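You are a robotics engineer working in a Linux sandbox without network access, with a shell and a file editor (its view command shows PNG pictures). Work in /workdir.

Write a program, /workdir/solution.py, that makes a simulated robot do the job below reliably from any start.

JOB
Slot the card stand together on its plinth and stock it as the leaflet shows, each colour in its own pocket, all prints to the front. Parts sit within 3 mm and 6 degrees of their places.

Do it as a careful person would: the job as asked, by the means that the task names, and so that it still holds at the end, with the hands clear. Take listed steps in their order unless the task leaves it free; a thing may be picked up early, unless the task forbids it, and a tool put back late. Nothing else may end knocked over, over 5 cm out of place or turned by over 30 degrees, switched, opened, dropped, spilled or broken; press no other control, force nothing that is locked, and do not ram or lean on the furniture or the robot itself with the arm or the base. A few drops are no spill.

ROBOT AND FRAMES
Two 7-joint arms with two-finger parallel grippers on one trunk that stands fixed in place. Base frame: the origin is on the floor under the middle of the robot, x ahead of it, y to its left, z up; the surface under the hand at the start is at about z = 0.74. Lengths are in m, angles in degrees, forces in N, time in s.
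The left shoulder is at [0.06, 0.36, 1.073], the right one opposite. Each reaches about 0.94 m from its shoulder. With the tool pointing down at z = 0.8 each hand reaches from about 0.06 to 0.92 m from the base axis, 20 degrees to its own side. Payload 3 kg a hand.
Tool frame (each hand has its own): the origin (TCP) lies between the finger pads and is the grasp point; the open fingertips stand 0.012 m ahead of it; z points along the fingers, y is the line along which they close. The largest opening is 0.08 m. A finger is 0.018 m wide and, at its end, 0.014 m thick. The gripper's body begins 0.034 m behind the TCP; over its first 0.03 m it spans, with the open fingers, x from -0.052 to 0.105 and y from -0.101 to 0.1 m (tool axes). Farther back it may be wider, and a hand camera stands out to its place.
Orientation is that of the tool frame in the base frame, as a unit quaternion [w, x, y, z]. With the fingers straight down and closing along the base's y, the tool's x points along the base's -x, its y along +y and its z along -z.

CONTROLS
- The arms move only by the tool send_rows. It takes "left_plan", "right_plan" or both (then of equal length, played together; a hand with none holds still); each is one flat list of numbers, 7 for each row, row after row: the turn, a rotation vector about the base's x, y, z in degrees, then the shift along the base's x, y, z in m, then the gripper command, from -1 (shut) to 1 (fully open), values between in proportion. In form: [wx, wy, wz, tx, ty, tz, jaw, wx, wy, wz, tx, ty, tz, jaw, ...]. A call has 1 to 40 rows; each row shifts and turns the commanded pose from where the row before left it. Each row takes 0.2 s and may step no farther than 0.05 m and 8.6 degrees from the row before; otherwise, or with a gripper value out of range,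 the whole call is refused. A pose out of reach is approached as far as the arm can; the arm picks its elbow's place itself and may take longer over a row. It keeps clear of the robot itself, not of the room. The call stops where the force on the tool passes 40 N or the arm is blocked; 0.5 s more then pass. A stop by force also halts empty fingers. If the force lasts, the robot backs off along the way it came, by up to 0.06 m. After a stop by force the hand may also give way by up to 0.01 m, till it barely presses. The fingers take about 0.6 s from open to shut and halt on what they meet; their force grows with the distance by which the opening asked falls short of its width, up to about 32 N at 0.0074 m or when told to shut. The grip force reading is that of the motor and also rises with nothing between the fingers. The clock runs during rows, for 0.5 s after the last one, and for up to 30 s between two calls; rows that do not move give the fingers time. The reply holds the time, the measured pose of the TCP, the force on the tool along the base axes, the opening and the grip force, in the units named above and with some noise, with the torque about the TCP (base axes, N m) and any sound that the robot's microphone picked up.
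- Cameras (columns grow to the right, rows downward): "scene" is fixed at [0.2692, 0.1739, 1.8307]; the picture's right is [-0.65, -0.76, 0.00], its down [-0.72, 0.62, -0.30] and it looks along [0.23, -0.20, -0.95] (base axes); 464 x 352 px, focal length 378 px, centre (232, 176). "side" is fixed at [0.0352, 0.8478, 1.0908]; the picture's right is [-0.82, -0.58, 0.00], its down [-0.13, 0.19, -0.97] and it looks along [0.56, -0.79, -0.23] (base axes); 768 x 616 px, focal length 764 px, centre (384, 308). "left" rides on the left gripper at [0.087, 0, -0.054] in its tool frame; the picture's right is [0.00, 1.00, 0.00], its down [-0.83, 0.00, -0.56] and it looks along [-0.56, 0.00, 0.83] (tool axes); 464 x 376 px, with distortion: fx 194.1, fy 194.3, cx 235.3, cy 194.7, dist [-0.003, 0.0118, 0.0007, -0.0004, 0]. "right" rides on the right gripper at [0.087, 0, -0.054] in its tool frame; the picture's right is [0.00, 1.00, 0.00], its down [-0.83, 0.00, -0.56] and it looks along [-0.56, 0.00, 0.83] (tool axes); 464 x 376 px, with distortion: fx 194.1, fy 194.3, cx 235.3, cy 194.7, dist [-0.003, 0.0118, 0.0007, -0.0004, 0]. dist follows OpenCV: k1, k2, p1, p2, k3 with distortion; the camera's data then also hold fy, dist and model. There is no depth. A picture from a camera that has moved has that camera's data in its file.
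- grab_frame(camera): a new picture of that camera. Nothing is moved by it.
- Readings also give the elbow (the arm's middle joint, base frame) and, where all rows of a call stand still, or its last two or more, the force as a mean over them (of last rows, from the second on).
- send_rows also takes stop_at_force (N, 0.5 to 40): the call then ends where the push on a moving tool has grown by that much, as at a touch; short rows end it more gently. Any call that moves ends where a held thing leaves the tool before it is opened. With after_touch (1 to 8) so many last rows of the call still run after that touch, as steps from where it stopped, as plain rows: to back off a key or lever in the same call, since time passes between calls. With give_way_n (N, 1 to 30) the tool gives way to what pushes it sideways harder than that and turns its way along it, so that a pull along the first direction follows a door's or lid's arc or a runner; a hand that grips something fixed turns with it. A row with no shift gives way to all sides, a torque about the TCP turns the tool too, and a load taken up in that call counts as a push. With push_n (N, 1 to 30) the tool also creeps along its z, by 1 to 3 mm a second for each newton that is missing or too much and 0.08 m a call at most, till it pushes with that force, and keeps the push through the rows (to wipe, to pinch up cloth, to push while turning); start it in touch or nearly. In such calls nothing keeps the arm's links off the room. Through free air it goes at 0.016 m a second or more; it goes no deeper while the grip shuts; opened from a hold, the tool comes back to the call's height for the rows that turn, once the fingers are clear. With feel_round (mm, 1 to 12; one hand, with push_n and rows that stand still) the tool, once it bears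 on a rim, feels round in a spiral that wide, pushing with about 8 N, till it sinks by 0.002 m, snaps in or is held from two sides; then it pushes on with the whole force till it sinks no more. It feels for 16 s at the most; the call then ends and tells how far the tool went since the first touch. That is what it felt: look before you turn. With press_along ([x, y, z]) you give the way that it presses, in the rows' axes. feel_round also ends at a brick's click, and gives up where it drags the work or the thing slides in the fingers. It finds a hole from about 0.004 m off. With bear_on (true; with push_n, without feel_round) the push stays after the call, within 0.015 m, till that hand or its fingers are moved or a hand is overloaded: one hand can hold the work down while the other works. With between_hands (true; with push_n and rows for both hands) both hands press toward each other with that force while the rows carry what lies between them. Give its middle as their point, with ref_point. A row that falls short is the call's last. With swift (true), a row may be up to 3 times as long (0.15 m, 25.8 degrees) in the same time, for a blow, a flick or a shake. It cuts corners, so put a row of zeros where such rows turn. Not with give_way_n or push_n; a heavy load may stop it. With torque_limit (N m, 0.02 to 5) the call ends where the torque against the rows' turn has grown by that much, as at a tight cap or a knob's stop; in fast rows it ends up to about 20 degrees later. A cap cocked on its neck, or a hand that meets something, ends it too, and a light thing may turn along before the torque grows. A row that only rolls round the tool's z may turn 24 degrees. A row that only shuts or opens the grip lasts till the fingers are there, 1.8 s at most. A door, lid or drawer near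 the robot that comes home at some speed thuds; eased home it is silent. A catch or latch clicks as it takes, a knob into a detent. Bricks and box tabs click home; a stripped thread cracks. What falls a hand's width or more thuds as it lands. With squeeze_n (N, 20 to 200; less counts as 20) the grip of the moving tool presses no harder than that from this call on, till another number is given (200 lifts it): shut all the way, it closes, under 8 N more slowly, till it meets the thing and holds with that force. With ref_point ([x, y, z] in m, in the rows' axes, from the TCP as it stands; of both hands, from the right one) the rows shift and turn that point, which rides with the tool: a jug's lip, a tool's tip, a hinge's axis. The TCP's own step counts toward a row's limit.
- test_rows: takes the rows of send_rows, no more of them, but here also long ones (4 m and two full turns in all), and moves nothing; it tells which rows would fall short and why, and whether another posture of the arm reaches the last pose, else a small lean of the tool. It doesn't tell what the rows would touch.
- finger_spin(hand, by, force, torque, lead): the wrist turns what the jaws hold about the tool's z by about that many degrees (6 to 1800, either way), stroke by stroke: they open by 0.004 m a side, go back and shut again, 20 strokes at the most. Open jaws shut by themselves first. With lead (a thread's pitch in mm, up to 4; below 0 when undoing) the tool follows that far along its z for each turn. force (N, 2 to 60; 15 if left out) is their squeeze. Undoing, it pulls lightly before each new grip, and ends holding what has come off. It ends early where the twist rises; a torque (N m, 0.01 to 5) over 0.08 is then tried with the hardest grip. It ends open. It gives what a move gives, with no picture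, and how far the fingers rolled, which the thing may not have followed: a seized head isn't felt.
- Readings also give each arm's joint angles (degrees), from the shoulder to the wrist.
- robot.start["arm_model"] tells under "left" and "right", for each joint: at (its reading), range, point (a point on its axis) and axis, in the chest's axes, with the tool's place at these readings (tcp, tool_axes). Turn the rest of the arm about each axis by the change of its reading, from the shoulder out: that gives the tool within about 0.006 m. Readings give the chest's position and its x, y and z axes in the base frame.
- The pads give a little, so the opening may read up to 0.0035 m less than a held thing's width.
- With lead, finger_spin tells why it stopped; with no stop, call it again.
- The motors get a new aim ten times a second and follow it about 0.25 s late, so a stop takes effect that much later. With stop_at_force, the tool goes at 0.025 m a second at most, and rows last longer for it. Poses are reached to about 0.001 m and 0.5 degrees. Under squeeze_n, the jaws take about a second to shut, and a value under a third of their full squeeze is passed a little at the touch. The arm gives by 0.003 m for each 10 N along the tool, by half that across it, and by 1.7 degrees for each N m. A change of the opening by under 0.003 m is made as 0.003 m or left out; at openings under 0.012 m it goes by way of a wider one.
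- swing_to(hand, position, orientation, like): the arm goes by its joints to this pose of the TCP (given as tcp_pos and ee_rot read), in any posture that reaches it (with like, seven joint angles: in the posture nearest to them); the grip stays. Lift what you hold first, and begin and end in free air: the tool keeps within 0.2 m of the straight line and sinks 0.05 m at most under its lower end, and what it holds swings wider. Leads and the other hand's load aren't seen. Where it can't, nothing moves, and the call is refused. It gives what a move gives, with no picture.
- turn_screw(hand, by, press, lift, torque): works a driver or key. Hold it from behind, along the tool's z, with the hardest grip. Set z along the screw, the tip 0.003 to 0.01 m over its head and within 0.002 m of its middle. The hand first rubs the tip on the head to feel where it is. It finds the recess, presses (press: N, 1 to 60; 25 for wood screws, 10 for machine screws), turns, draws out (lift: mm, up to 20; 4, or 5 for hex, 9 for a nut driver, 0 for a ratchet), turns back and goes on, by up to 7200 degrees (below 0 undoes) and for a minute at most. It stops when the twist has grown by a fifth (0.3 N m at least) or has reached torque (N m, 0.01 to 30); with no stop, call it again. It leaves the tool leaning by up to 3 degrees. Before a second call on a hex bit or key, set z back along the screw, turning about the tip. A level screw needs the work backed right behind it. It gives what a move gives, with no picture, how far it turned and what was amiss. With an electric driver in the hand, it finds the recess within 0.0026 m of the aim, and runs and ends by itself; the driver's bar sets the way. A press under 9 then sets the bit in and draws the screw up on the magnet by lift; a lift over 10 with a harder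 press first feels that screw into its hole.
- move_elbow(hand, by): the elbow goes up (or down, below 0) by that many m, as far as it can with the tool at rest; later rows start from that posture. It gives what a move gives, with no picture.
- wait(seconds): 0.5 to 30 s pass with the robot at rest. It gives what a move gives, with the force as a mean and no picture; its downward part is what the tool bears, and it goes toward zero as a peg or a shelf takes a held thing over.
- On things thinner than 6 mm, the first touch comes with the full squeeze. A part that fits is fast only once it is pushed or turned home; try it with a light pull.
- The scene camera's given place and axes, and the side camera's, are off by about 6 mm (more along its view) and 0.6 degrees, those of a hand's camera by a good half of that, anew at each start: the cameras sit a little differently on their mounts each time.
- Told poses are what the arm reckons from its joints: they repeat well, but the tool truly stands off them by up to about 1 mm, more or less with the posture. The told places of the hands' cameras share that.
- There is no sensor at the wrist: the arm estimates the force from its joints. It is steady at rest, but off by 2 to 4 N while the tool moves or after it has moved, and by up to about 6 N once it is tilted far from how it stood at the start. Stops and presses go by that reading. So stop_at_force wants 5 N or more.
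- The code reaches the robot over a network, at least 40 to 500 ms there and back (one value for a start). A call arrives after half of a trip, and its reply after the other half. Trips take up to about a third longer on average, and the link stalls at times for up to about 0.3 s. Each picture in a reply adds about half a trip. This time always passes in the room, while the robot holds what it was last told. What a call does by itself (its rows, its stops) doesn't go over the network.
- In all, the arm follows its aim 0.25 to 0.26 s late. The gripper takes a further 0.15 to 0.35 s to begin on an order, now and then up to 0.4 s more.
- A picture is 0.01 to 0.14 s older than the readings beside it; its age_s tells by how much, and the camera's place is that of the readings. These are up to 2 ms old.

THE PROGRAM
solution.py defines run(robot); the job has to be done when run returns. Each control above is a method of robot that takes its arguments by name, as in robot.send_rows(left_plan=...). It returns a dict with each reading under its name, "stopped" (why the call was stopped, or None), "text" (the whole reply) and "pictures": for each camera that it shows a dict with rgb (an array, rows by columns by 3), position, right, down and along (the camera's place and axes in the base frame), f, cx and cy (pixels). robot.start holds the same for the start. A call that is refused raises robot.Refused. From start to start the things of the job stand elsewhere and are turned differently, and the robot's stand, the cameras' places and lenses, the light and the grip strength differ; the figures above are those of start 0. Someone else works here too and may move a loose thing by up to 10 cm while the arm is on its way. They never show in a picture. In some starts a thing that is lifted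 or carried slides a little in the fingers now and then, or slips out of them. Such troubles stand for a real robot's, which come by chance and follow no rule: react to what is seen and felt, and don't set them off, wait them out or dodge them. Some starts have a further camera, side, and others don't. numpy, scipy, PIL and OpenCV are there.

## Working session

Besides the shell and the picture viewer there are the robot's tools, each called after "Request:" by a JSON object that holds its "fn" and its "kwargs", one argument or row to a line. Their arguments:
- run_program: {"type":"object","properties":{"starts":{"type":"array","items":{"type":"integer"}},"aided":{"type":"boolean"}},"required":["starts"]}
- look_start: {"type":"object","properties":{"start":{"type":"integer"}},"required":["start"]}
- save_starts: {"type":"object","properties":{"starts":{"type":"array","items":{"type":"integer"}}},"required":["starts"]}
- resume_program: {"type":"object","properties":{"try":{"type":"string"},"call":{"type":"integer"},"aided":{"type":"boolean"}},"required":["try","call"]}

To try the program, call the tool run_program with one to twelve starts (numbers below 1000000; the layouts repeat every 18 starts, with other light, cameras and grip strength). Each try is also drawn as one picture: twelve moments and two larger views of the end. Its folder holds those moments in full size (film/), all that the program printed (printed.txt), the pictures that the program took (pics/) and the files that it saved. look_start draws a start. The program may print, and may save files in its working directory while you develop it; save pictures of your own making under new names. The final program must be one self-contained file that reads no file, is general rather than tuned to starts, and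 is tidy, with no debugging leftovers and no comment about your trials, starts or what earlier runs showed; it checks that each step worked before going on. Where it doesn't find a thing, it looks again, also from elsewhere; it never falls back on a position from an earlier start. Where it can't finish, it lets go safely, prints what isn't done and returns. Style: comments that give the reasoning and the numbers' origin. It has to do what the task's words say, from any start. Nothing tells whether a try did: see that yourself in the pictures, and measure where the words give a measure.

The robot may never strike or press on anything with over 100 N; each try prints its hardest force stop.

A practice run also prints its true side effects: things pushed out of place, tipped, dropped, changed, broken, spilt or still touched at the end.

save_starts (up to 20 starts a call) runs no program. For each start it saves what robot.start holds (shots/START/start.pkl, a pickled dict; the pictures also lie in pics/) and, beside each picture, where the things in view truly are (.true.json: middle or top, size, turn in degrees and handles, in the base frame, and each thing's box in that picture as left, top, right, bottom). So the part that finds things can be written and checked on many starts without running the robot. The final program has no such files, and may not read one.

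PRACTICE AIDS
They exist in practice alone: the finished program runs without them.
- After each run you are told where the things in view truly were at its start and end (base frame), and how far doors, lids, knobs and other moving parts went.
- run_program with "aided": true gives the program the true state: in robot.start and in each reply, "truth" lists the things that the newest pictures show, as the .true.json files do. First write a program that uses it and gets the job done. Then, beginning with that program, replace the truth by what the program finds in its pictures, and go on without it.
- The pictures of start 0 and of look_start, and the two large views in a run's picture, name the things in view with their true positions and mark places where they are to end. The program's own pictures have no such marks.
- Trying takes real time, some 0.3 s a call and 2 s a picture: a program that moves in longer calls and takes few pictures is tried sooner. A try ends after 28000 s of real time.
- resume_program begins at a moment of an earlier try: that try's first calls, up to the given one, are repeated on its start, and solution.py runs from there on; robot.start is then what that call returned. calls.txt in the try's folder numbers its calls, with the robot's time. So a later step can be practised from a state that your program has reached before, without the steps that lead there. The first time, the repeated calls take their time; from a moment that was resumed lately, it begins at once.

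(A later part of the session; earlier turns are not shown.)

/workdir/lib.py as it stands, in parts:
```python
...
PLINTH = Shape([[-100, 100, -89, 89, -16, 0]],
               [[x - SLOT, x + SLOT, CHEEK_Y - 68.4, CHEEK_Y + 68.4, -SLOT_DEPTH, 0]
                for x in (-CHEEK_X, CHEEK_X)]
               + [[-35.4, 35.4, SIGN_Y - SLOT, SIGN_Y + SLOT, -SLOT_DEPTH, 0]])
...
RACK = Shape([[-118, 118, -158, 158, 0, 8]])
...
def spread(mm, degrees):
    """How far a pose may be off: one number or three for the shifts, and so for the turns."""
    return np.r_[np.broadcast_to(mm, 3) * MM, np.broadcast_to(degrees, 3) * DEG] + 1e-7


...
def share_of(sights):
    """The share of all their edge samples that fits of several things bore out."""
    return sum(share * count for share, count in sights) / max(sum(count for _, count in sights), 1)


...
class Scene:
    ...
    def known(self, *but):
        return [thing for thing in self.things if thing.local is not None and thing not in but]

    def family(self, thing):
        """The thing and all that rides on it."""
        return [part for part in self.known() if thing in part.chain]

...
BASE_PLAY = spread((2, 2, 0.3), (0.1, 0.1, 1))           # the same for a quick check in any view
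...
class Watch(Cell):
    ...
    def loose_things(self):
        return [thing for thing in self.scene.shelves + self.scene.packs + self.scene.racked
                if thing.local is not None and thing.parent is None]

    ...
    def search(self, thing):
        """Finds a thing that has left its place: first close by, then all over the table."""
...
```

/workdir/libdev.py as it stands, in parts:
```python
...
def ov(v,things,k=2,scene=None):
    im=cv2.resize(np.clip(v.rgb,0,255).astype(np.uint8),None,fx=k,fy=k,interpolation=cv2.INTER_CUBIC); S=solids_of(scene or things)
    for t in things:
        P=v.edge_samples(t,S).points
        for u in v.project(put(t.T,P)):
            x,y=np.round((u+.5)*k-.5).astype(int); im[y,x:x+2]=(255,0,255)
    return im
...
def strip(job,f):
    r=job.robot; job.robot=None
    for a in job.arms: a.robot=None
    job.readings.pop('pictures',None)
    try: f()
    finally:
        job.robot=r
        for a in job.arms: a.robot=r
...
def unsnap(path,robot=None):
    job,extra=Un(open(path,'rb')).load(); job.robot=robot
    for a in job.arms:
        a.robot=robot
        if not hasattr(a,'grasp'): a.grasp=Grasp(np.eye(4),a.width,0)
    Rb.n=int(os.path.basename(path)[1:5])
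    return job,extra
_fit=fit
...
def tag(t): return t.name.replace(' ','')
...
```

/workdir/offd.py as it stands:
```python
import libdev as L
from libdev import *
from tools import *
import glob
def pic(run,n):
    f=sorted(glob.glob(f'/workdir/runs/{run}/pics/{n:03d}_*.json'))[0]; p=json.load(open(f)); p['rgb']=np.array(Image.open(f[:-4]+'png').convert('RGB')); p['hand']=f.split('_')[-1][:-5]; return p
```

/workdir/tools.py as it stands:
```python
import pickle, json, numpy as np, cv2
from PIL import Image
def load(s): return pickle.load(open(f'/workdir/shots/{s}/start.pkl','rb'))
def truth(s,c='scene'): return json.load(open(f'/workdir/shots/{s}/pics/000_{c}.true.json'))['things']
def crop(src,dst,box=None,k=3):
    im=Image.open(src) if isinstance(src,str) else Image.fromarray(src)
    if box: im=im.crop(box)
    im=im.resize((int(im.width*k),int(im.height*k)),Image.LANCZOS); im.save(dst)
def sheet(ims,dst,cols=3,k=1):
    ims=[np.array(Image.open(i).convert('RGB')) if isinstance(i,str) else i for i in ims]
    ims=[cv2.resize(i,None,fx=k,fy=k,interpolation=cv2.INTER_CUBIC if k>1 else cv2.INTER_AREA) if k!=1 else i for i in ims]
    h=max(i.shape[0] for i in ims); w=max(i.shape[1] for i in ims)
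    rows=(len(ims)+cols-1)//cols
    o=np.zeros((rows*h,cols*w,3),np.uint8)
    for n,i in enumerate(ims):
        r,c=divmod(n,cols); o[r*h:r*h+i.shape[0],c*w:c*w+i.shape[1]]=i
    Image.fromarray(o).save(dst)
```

```bash
cd /workdir && cat src/d_sight.py; grep -l "BASE MOVED" runs/05*/log.txt | head; grep -l "the stand has been moved" runs/0[345]*/log.txt | head
```

```text
# ---------------------------------------------------------------- pictures and exact poses

class Link:
    """A pose that rides on a parent (an arm or another link) or stands in the base frame."""

    def __init__(self, local=None, parent=None):
        self.local, self.parent = local, parent

    @property
    def chain(self):
        return (self.parent.chain if self.parent else []) + [self]

    @property
    def T(self):
        return self.parent.T @ self.local if self.parent else self.local

    def attach(self, parent):
        self.local, self.parent = inv(parent.T) @ self.T if parent else self.T, parent


class Thing(Link):
    def __init__(self, name, shape, colour):
        super().__init__()
        self.name, self.shape, self.colour = name, shape, colour
        self.seat = None   # where it belongs on the plinth, once its turn has come
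        self.last = None   # where it was when it was lost from sight
        self.read = False  # whether its print has shown which way is up


def solids_of(things):
    return Solids([(thing.shape.boxes, thing.T) for thing in things])


# Hue (degrees), saturation and value that each material spans once white is balanced, as measured
# under many lights. The first entry that fits a pixel names it.
KINDS = {"pink": (-58, -4, 0.13, 0.52, 0.22, 2), "red": (-8, 9, 0.4, 1, 0.15, 2),
         "yellow": (45, 68, 0.38, 1, 0.2, 2), "green": (92, 130, 0.26, 1, 0.1, 2),
         "blue": (205, 244, 0.26, 1, 0.08, 2), "purple": (252, 300, 0.22, 1, 0.08, 2),
         "wood": (30, 50, 0.18, 0.62, 0.35, 2), "pale": (28, 66, 0.09, 0.3, 0.6, 2),
         "brown": (8, 30, 0.1, 1, 0.16, 0.85), "mat": (135, 165, 0.24, 0.7, 0.16, 2),
         "teal": (110, 190, 0.1, 0.24, 0.2, 2), "white": (-60, 300, 0, 0.2, 0.33, 2),
         "dark": (-60, 300, 0, 1, 0, 0.33)}
NAMES = list(KINDS) + ["other", "hidden", "print"]
HIDDEN = NAMES.index("hidden")
PACK_COLOURS = tuple(NAMES[:6])
GLEAM = 118  # the dark sign stays under this grey level even where it gleams; wood and card exceed it
GAMMA = 2.1  # of the cameras' grey levels, near that of sRGB


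def white_of(rgb):
    """The colour cast: table, leaflet and fingers make near-white the commonest pale colour."""
    pale = rgb[::3, ::3].reshape(-1, 3)
    pale = pale[(pale.max(1) < 250) & (pale.min(1) > 60)]
    casts, cast = np.log(pale[:, ::2] / pale[:, 1:2]), np.array([0.04, -0.05])
    for radius in (0.2, 0.15, 0.1, 0.06, 0.04, 0.04):
        near = np.linalg.norm(casts - cast, axis=1) < radius
        cast = casts[near].mean(0) if near.any() else cast
    return np.exp([cast[0], 0, cast[1]])


class Mount(Link):
    """What all pictures of a camera share: its error against the told place, and its cast."""

    def __init__(self):
        super().__init__(np.eye(4))
        self.casts = []


Samples = collections.namedtuple("Samples", "points at normals outline")


def beside(samples, at, normals, reach):
    """Which samples have one of these edge pixels within reach, running the same way."""
    across, along = [np.subtract((samples.at * way).sum(1)[:, None], way @ at.T)
                     for way in (samples.normals, samples.normals[:, ::-1] * [1, -1])]
    return ((abs(across) < reach) & (abs(along) < 2.5) & (abs(samples.normals @ normals.T) > 0.8)).any(1)


class View:
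    """One picture, freed of its distortion; `robot` holds the boxes of what moves and hides."""

    def __init__(self, picture, mount, robot):
        # The told centre counts from the picture's corner, OpenCV from the first pixel's middle.
        self.focal = np.array([picture["f"], picture.get("fy", picture["f"])])
        self.centre = np.array([picture["cx"], picture["cy"]]) - 0.5
        K = np.r_[np.c_[np.diag(self.focal), self.centre], [[0, 0, 1]]]
        rgb = np.asarray(picture["rgb"], np.float32)
        self.size = rgb.shape[1::-1]
        maps = cv2.initUndistortRectifyMap(K, np.array(picture.get("dist", [0.0] * 5), float), None, K,
                                           self.size, cv2.CV_32FC1)
        self.rgb = cv2.remap(rgb, *maps, cv2.INTER_CUBIC, borderMode=cv2.BORDER_REPLICATE).clip(0)
        # The lens blurs light, not grey levels; in those a bright part would look 0.9 pixels too wide.
        self.light = (self.rgb / 255) ** GAMMA
        axes = Rotation.from_matrix(np.c_[picture["right"], picture["down"], picture["along"]])
        # The chain from the base frame to the camera; `stand` can take up an error of the arm.
        self.mount = mount
        self.stand = Link(np.eye(4), mount)
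        self.base = Link(inv(pose(picture["position"], axes.as_matrix())), self.stand)
        self.robot = robot
        mount.casts.append(white_of(rgb))
        self.cast = np.median(mount.casts, 0)
        balanced = cv2.GaussianBlur(self.rgb, (0, 0), 0.6) / (255 * self.cast)
        hue, sat, val = cv2.split(cv2.cvtColor(balanced.astype(np.float32), cv2.COLOR_RGB2HSV))
        hue = (hue + 60) % 360 - 60
        fits = [(hue >= a) & (hue <= b) & (sat >= c) & (sat <= d) & (val >= e) & (val <= f)
                for a, b, c, d, e, f in KINDS.values()]
        self.kinds = np.select(fits, range(len(fits)), NAMES.index("other")).astype(np.uint8)
        # Where the mat meets wood, the blur mixes a thin line of the green pack's hue.
        mat, wood = [cv2.dilate(np.uint8(self.shows(*names)), np.ones((5, 5))) > 0
                     for names in (("mat", "teal"), ("wood", "pale", "brown"))]
        self.kinds[self.shows("green") & mat & wood] = NAMES.index("other")

    def shows(self, *names):
        return np.isin(self.kinds, [NAMES.index(name) for name in names])

    @property
    def eye(self):
        return inv(self.base.T)[:3, 3]

    def pixels(self, points):
        """Where points in the camera's frame are seen."""
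        return points[..., :2] / np.maximum(points[..., 2:], 0.01) * self.focal + self.centre

    def project(self, points):
        return self.pixels(put(self.base.T, points))

    def cover(self, solids):
        """Mask of the pixels that these boxes cover, and one pixel more."""
        mask = np.zeros(self.kinds.shape, np.uint8)
        for corners in put(self.base.T, solids.corners):
            if corners[:, 2].max() > 0.02:
                cv2.fillConvexPoly(mask, cv2.convexHull(self.pixels(corners).round().astype(np.int32)), 1)
        return cv2.dilate(mask, np.ones((3, 3))) > 0

    def edge_samples(self, thing, solids):
        """Points on the thing's edges that are in sight, 4 pixels apart."""
        edges, T, eye = thing.shape.edges, thing.T, self.eye
        ends = self.project(put(T, edges[:, :2]))
        run = ends[:, 1] - ends[:, 0]
        length = np.linalg.norm(run, axis=1)
        facing = (np.einsum("nfi,ni->nf", edges[:, 2:], put(inv(T), eye) - edges[:, 0]) > 0).sum(1)
        counts = np.clip(length / 4 - 0.3, 0, 80).astype(int) * (facing > 0)
        edge = np.repeat(np.arange(len(edges)), counts)
        share = np.concatenate([(np.arange(n) + 0.65) / (n + 0.3) for n in counts])
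        points = edges[edge, 0] + (edges[edge, 1] - edges[edge, 0]) * share[:, None]
        outside = put(T, points + edges[edge, 2:].sum(1) * 0.3 * MM)
        at = self.project(outside)
        keep = (at > 8).all(1) & (at < np.array(self.size) - 9).all(1) & (put(self.base.T, outside)[:, 2] > 0.03)
        keep[keep] = ~solids.hide(outside[keep], eye) & ~self.robot.hide(outside[keep], eye)
        edge = edge[keep]
        return Samples(points[keep], at[keep], run[edge, ::-1] * [-1, 1] / length[edge, None], facing[edge] == 1)

    def distinct_samples(self, shown, scene, reach):
        """For each thing shown, the edge points and normals that no other edge runs close beside."""
        solids = solids_of(scene)
        seen = {thing: self.edge_samples(thing, solids) for thing in shown}
        if any(len(samples.at) for samples in seen.values()):
            seen.update({thing: self.edge_samples(thing, solids) for thing in scene if thing not in seen})
        for thing in shown:
            own, others = seen[thing], [samples for other, samples in seen.items() if other is not thing]
            # Of a thing's own edges its outline is the clearer, so only a crease gives way to that.
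            doubtful = ~own.outline & beside(own, own.at[own.outline], own.normals[own.outline], max(3, reach + 1))
            if others:
                doubtful |= beside(own, np.concatenate([samples.at for samples in others]),
                                   np.concatenate([samples.normals for samples in others]), min(3, reach + 1))
            if not doubtful.all():
                yield thing, own.points[~doubtful], own.normals[~doubtful]

    def find_edges(self, at, normals, reach):
        """The sharpest change of colour within reach across each pixel place, and a weight."""
        steps = np.arange(-reach - 1, reach + 1.01, 0.25)
        grid = (at[:, None, None] + normals[:, None, None] * steps[:, None]
                + (normals[:, ::-1] * [1, -1])[:, None, None] * np.linspace(-2, 2, 5)[:, None, None])
        grid = grid.reshape(len(at), -1, 2).astype(np.float32)
        light = cv2.remap(self.light, grid, None, cv2.INTER_CUBIC).reshape(len(at), 5, -1, 3).mean(1)
        # Back to grey levels, by one factor for each profile, which leaves its shape as it is.
        profile = light * 255 / GAMMA / light.mean(1, keepdims=True).clip(0.002) ** (1 - 1 / GAMMA)
        slope, steps = np.linalg.norm(profile[:, 6:] - profile[:, :-6], axis=2), steps[4:-4]
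        before, here, after = slope[:, :-2], slope[:, 1:-1], slope[:, 2:]
        merit = here * (here >= before) * (here > after) * np.exp(-0.5 * (steps / (0.7 * reach)) ** 2)
        best = np.arange(len(at)), merit.argmax(1)
        bend = before[best] - 2 * here[best] + after[best] - 1e-9
        offset = steps[best[1]] + 0.125 * np.clip((before[best] - after[best]) / bend, -1, 1)
        # Grain gives slopes of up to about 6 grey levels; from 30 on an edge is certain.
        return at + normals * offset[:, None], np.clip((here[best] - 6) / 24, 0, 1) * (merit[best] > 0)


def spread(mm, degrees):
    """How far a pose may be off: one number or three for the shifts, and so for the turns."""
    return np.r_[np.broadcast_to(mm, 3) * MM, np.broadcast_to(degrees, 3) * DEG] + 1e-7


def fit(views, shown, free, scene, reaches=(4, 3, 2, 1.5, 1.5)):
    """Moves the links in `free` (each with its spread) until the edges of the things `shown` lie
    on edges in the views; `scene` lists all that can hide them. Returns for each shown thing the
    share of its edge samples that found an edge, and their number."""
    column = {link: 6 * i for i, link in enumerate(free)}
    guess = [inv(link.local) for link in free]
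    stiffness = np.concatenate(list(free.values())) ** -2
    for reach in reaches:
        marks = [(view, thing, points, normals, *view.find_edges(view.project(put(thing.T, points)), normals, reach))
                 for view in views for thing, points, normals in view.distinct_samples(shown, scene, reach)]
        for _ in range(3):
            H = np.diag(stiffness)
            pull = stiffness * np.concatenate([to_twist(G @ link.local) for G, link in zip(guess, free)])
            tally = {thing: np.zeros(2) for thing in shown}
            for view, thing, points, normals, found, weights in marks:
                chain, stages = view.base.chain + thing.chain, []
                for link in chain[::-1]:
                    stages.insert(0, points)
                    points = put(link.local, points)
                miss = ((view.pixels(points) - found) * normals).sum(1)
                scaled = normals * view.focal / points[:, 2:]
                lever = np.c_[scaled, -(scaled * points[:, :2]).sum(1) / points[:, 2]]
                J = np.zeros((len(points), len(pull)))
                for link, stage in zip(chain, stages):
                    lever = lever @ link.local[:3, :3]
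                    if link in column:
                        J[:, column[link]:column[link] + 6] = np.c_[lever, np.cross(stage, lever)]
                # Neighbouring samples share their errors, so each counts as good to 0.7 pixels.
                trust = weights / (1 + (miss / (0.3 * reach)) ** 2) / 0.7 ** 2
                H += J.T @ (J * trust[:, None])
                pull += J.T @ (trust * miss)
                tally[thing] += ((weights > 0.1) & (abs(miss) < 1)).sum(), len(miss)
            for link, move in zip(free, np.linalg.solve(H, -pull).reshape(-1, 6)):
                link.local = link.local @ from_twist(move)
    return {thing: (good / max(count, 1), count) for thing, (good, count) in tally.items()}


def share_of(sights):
    """The share of all their edge samples that fits of several things bore out."""
    return sum(share * count for share, count in sights) / max(sum(count for _, count in sights), 1)
```

```bash
cd /workdir && cat > t128.py <<'E'
from offd import *
import sys
L.note=lambda *a:None
tot=collections.Counter()
for run in sys.argv[1:]:
  for d in sorted(glob.glob(f'runs/{run}*')):
    for f in sorted(glob.glob(d+'/s*_i_*.pkl')):
        J,V=unsnap(f); S=J.scene; name=f.split('_i_')[1][:-4]; out=[]
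        for t,play,en in [(b,BASE_PLAY,.45) for b in (S.rack,S.plinth)]+[(t,spread(2,2),.55) for t in J.loose_things() if tag(t)!=name]:
            b=t.local; s=L._fit(V,S.family(t),{t:play},S.known()).values(); t.local=b
            n=sum(c for _,c in s); sh=share_of(s)
            if n>=25:
                tot[t.shape is RACK or t.shape is PLINTH,int(sh*10)]+=1
                if sh<en+.05: out.append(f'{t.name}:{sh:.2f}/{int(n)}')
        if out: print(f[5:],*out,flush=True)
print(sorted(tot.items()))
E
time (python t128.py 056_start11 > /tmp/o1.txt & python t128.py 056_start12 > /tmp/o2.txt; wait); cat /tmp/o1.txt /tmp/o2.txt | cut -c1-220
```

```text
056_start112/s0256_i_shelf1.pkl blue pack:0.57/204
056_start114/s0438_i_pricesign.pkl purple pack:0.54/46
056_start114/s0448_i_pinkpack.pkl purple pack:0.59/39
056_start116/s0528_i_yellowpack.pkl purple pack:0.54/28
[((False, 5), 4), ((False, 6), 7), ((False, 7), 15), ((False, 8), 58), ((False, 9), 149), ((False, 10), 44), ((True, 5), 1), ((True, 6), 2), ((True, 7), 7), ((True, 8), 50), ((True, 9), 144), ((True, 10), 12)]
056_start122/s0328_i_shelf3.pkl shelf 2:0.59/268
[((False, 5), 1), ((False, 6), 4), ((False, 7), 6), ((False, 8), 38), ((False, 9), 68), ((False, 10), 23), ((True, 5), 1), ((True, 6), 2), ((True, 7), 1), ((True, 8), 28), ((True, 9), 72), ((True, 10), 8)]
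real	3m14.869s
user	4m54.526s
sys	0m1.323s
```

```bash
cd /workdir && cat > t129.py <<'E'
import re,glob,collections,sys
H=collections.defaultdict(collections.Counter)
for f in sorted(glob.glob('runs/05[6-9]*/log.txt')+glob.glob('runs/03[68]*/log.txt')):
    Ls=open(f).read().split('\n'); st=None
    for i,l in enumerate(Ls):
        if re.search(r'\]   pick ',l): st='pick'
        elif 'DRAG' in l: st='drag'
        elif re.search(r'\]   heights',l): st='ins'
        elif 'TROUBLE' in l: st=None
        elif st and re.search(r'fit 1 ',l):
            p=re.findall(r':(\d\.\d\d)/(\d+)',l.split('|')[0]); n=sum(int(c) for _,c in p); s=sum(float(a)*int(c) for a,c in p)/max(n,1)
            if n>=25:
                H[st][int(s*10)]+=1
                if s<.6:
                    nxt=[x for x in Ls[i+1:i+14] if 'fit' in x or 'TROUBLE' in x][:2]
                    print(f[5:17],st,l[:70].strip(),round(s,2),n,'=>',' / '.join(x[6:60].strip() for x in nxt))
            else: H[st]['few']+=1
            st=None
        elif st and 'fit' in l: st=None
for k,v in H.items(): print(k,sorted(v.items(),key=str))
E
python t129.py | cut -c1-230
```

```text
036_start67/ pick [405]     fit 1 pink pack:0.33/100 | pink pack[-2.21  0.78  0.35 -0.95 0.33 100 => fit 3 pink pack:0.70/333 | pink pack[-0.01  0.03 / TROUBLE in pick : the fingers missed the pink pack
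038_start77/ pick [493]     fit 1 pink pack:0.53/77 | pink pack[-0.1  -2.08 -0.27  2.4 0.53 77 => fit 3 pink pack:0.52/264 | pink pack[ 0.07 -0.47 / TROUBLE in pick : the pink pack has been moved
056_start113 pick [476]     fit 1 pink pack:0.25/138 | pink pack[-0.26 -0.27  0.73  1.6 0.25 138 => fit 3 pink pack:0.64/358 | pink pack[-0.03  0.01 / TROUBLE in pick : the fingers missed the pink pack
057_start131 ins [295]     fit 1 plinth:0.69/85 board 1:0.67/70 board 2:0.53/88 board 3 0.57 410 => fit 2 plinth:0.50/160 board 4:0.90/153 board 1:0.5 / TROUBLE in measure : the stand is not as it was
058_start130 pick [251]     fit 1 board 4:0.48/122 | board 4[ 0.    0.52 -0.03 -0.23 -0. 0.48 122 => fit 2 board 4:0.60/304 | board 4[-0.19  0.03  0.82 / fit 1 plinth:0.98/87 board 1:1.00/65 board 2:1.00/
059_start137 pick [162]     fit 1 board 2:0.37/134 | board 2[-0.   -0.42 -0.02  0.16  0. 0.37 134 => fit 2 board 2:0.52/270 | board 2[ 0.05 -0.04 -0.13 / TROUBLE in pick : the board 2 has been moved
059_start137 pick [170]     fit 1 board 2:0.53/134 | board 2[ 0.   -0.05  0.05  0.02  0. 0.53 134 => fit 2 board 2:0.61/320 | board 2[ 0.18 -0.98  0.08 / fit 1 plinth:0.92/183 board 1:0.98/135 cheek 1:0.9
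059_start138 pick [235]     fit 1 board 2:0.51/117 | board 2[ 0.    0.18 -0.02 -0.07  0. 0.51 117 => fit 2 board 2:0.57/235 | board 2[ 0.58  0.11 -0.32 / fit 1 plinth:0.98/176 board 1:0.99/123 cheek 1:1.0
059_start141 ins [733]     fit 1 plinth:0.51/85 board 1:0.34/65 board 2:0.47/108 board 0.45 414 => fit 3 board 4:0.92/185 | board 4[-0.08  0.14 -0.29 / fit 2 plinth:0.73/157 board 4:0.93/137 board 1:0.5
pick [(10, 504), (2, 1), (3, 2), (4, 1), (5, 3), (6, 9), (7, 35), (8, 49), (9, 230)]
ins [(10, 60), (4, 1), (5, 1), (6, 7), (7, 15), (8, 53), (9, 542)]
drag [(10, 33), (6, 1), (7, 5), (8, 11), (9, 31)]
```

```bash
cd /workdir && cat t108.py; grep -E "^\[(15[0-9]|16[0-9]|170)\]" runs/059_start137/log.txt | grep -v -E "swing|send_" | cut -c1-200; ls runs/059_start137/*.pkl runs/059_start138/*.pkl | grep -E "board2"
```

```text
# t108.py run:snapshotprefix ... : all views of snapshots with the whole modelled scene overlaid
from offd import *
import sys
L.note=lambda *a:None
ims=[]
for a in sys.argv[1:]:
    run,call=a.split(':')
    f=[x for x in sorted(glob.glob(f'runs/{run}/s{int(call):04d}_*.pkl')) if '_adv' not in x and '_rec' not in x][0]
    J,V=unsnap(f); S=J.scene
    for v in V[:3]:
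        ims.append(ov(v,[t for t in S.known()],1,S.known()))
while len(ims)%3: ims.append(0*ims[0])
cv2.imwrite('v/a.png',np.vstack([np.hstack(ims[i:i+3]) for i in range(0,len(ims),3)])[...,::-1])
[153]     fit 2 plinth:0.94/357 board 1:0.95/184 cheek 1:0.93/186 cheek 2:0.91/192 | plinth[ 0.08 -0.25 -0.02  0.01 -0.   -0.04] board 1[ 0.14 -0.25 -0.01  0.07  0.02 -0.02] Link[ 1.79 -0.54  1.04  0.
[153]    REL board 1 [-0.14  0.25 -0.01 -0.07 -0.02 -0.02] eye [110.88 114.79 247.42]
[153]     fit 2 board 1:0.95/184 | board 1[ 0.07 -0.03 -0.14 -0.04  0.06 -0.01]
[153] ADVANCE board 2
[153]   inspect board 2 left
[158]     fit 1 board 2:0.97/135 | board 2[ 1.21  0.09 -0.07 -0.08  0.03  0.02]
[158]     fit 1 rack:0.80/187 price sign:0.88/50 board 2:0.91/138 board 3:0.96/156 board 4:0.99/160 | rack[2.58 0.54 0.66 0.06 0.03 0.05]
[158]     fit 1 plinth:0.89/57 board 1:0.00/0 cheek 1:0.00/0 cheek 2:0.00/0 | plinth[-0.63 -0.   -0.05 -0.   -0.04  0.05]
[158]   pick board 2 left cost 1.1 w 5 open 23 at [ 0.  0. 77.] dir [-0.  0. -1.] lean [-0.  0. -1.]
[162]     fit 1 board 2:0.37/134 | board 2[-0.   -0.42 -0.02  0.16  0.   -1.49]
[162]     fit 2 board 2:0.52/270 | board 2[ 0.05 -0.04 -0.13  0.03  0.03 -0.04]
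[162] TROUBLE in pick : the board 2 has been moved
[162] RECOVER
[162] ADVANCE board 2
[162]   inspect board 2 left
[166]     fit 1 board 2:0.60/183 | board 2[ 1.22 -1.43  0.47 -1.41 -0.39 -0.48]
[166]     fit 1 rack:0.85/149 price sign:0.47/47 board 2:0.60/174 board 3:0.48/100 board 4:0.47/47 | rack[ 0.72 -2.32  1.47 -0.24  0.02  0.1 ]
[166]     fit 1 plinth:0.95/39 board 1:0.00/1 cheek 1:0.00/0 cheek 2:0.29/7 | plinth[-1.36  0.84 -0.08  0.   -0.02  0.17]
[166]   pick board 2 left cost 1.1 w 5 open 23 at [ 0.  0. 77.] dir [ 0.  0. -1.] lean [-0.03  0.   -1.  ]
[170]     fit 1 board 2:0.53/134 | board 2[ 0.   -0.05  0.05  0.02  0.01 -0.27]
[170]     fit 2 board 2:0.61/320 | board 2[ 0.18 -0.98  0.08 -0.59 -0.21 -0.25]
runs/059_start137/s0153_adv_board2.pkl
runs/059_start137/s0158_i_board2.pkl
runs/059_start137/s0162_adv_board2.pkl
runs/059_start137/s0166_i_board2.pkl
runs/059_start137/s0187_m_board2.pkl
runs/059_start137/s0191_m_board2.pkl
runs/059_start137/s0197_m_board2.pkl
runs/059_start138/s0224_adv_board2.pkl
runs/059_start138/s0232_i_board2.pkl
runs/059_start138/s0251_m_board2.pkl
runs/059_start138/s0255_m_board2.pkl
runs/059_start138/s0261_m_board2.pkl
```

```bash
cd /workdir && cat > t130.py <<'E'
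from offd import *
import sys
L.note=lambda *a:None
ims=[]
for a in sys.argv[1:]:
    run,call=a.split(':')
    f=[x for x in sorted(glob.glob(f'runs/{run}/s{int(call):04d}_*.pkl')) if '_adv' not in x and '_rec' not in x][0]
    J,V=unsnap(f); S=J.scene
    ims.append(ov(V[0],S.known(),2,S.known())[60:660,100:800])
while len(ims)%2: ims.append(0*ims[0])
cv2.imwrite('v/a.png',np.vstack([np.hstack(ims[i:i+2]) for i in range(0,len(ims),2)])[...,::-1])
E
python t130.py 059_start137:158 059_start137:166 059_start138:232; grep -E "^\[(22[4-9]|23[0-5])\]" runs/059_start138/log.txt | grep -v -E "swing|send_" | cut -c1-200
```

```text
[224]     fit 1 plinth:0.99/206 board 1:1.00/101 cheek 1:0.95/138 cheek 2:0.00/0 | plinth[-0.08  0.13  0.02  0.01  0.02  0.02] board 1[-0.    0.11 -0.   -0.18 -0.14  0.04] cheek 1[ 0.08 -0.02  0.02  0
[224]    REL board 1 [ 0.   -0.11 -0.    0.18  0.14  0.04] eye [ 49.4  -41.51 190.37]
[224]     fit 1 board 1:1.00/101 | board 1[-0.    0.   -0.09 -0.   -0.02  0.01]
[224] ADVANCE board 2
[224]   inspect board 2 left
[232]     fit 1 board 2:0.56/118 | board 2[ 0.51  0.08  0.08 -0.01 -0.32 -0.85]
[232]     fit 1 rack:1.00/150 price sign:0.72/40 board 2:0.45/119 board 3:0.66/121 board 4:0.98/134 | rack[ 0.7   0.11  1.61  0.15  0.08 -0.07]
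[232]     fit 1 plinth:0.92/63 board 1:1.00/55 cheek 1:0.00/0 cheek 2:0.91/34 | plinth[ 0.23 -0.79 -0.18  0.02 -0.1  -0.02]
[232]     fit 1 green pack:0.97/103 | green pack[ 0.96 -0.78  1.47  0.56 -0.53 -0.93]
[232]   pick board 2 left cost 0.9 w 5 open 23 at [ 0.  0. 77.] dir [ 0.  0. -1.] lean [-0. -0. -1.]
[235]     fit 1 board 2:0.51/117 | board 2[ 0.    0.18 -0.02 -0.07  0.01 -0.33]
[235]     fit 2 board 2:0.57/235 | board 2[ 0.58  0.11 -0.32 -0.21 -0.43 -0.47]
```

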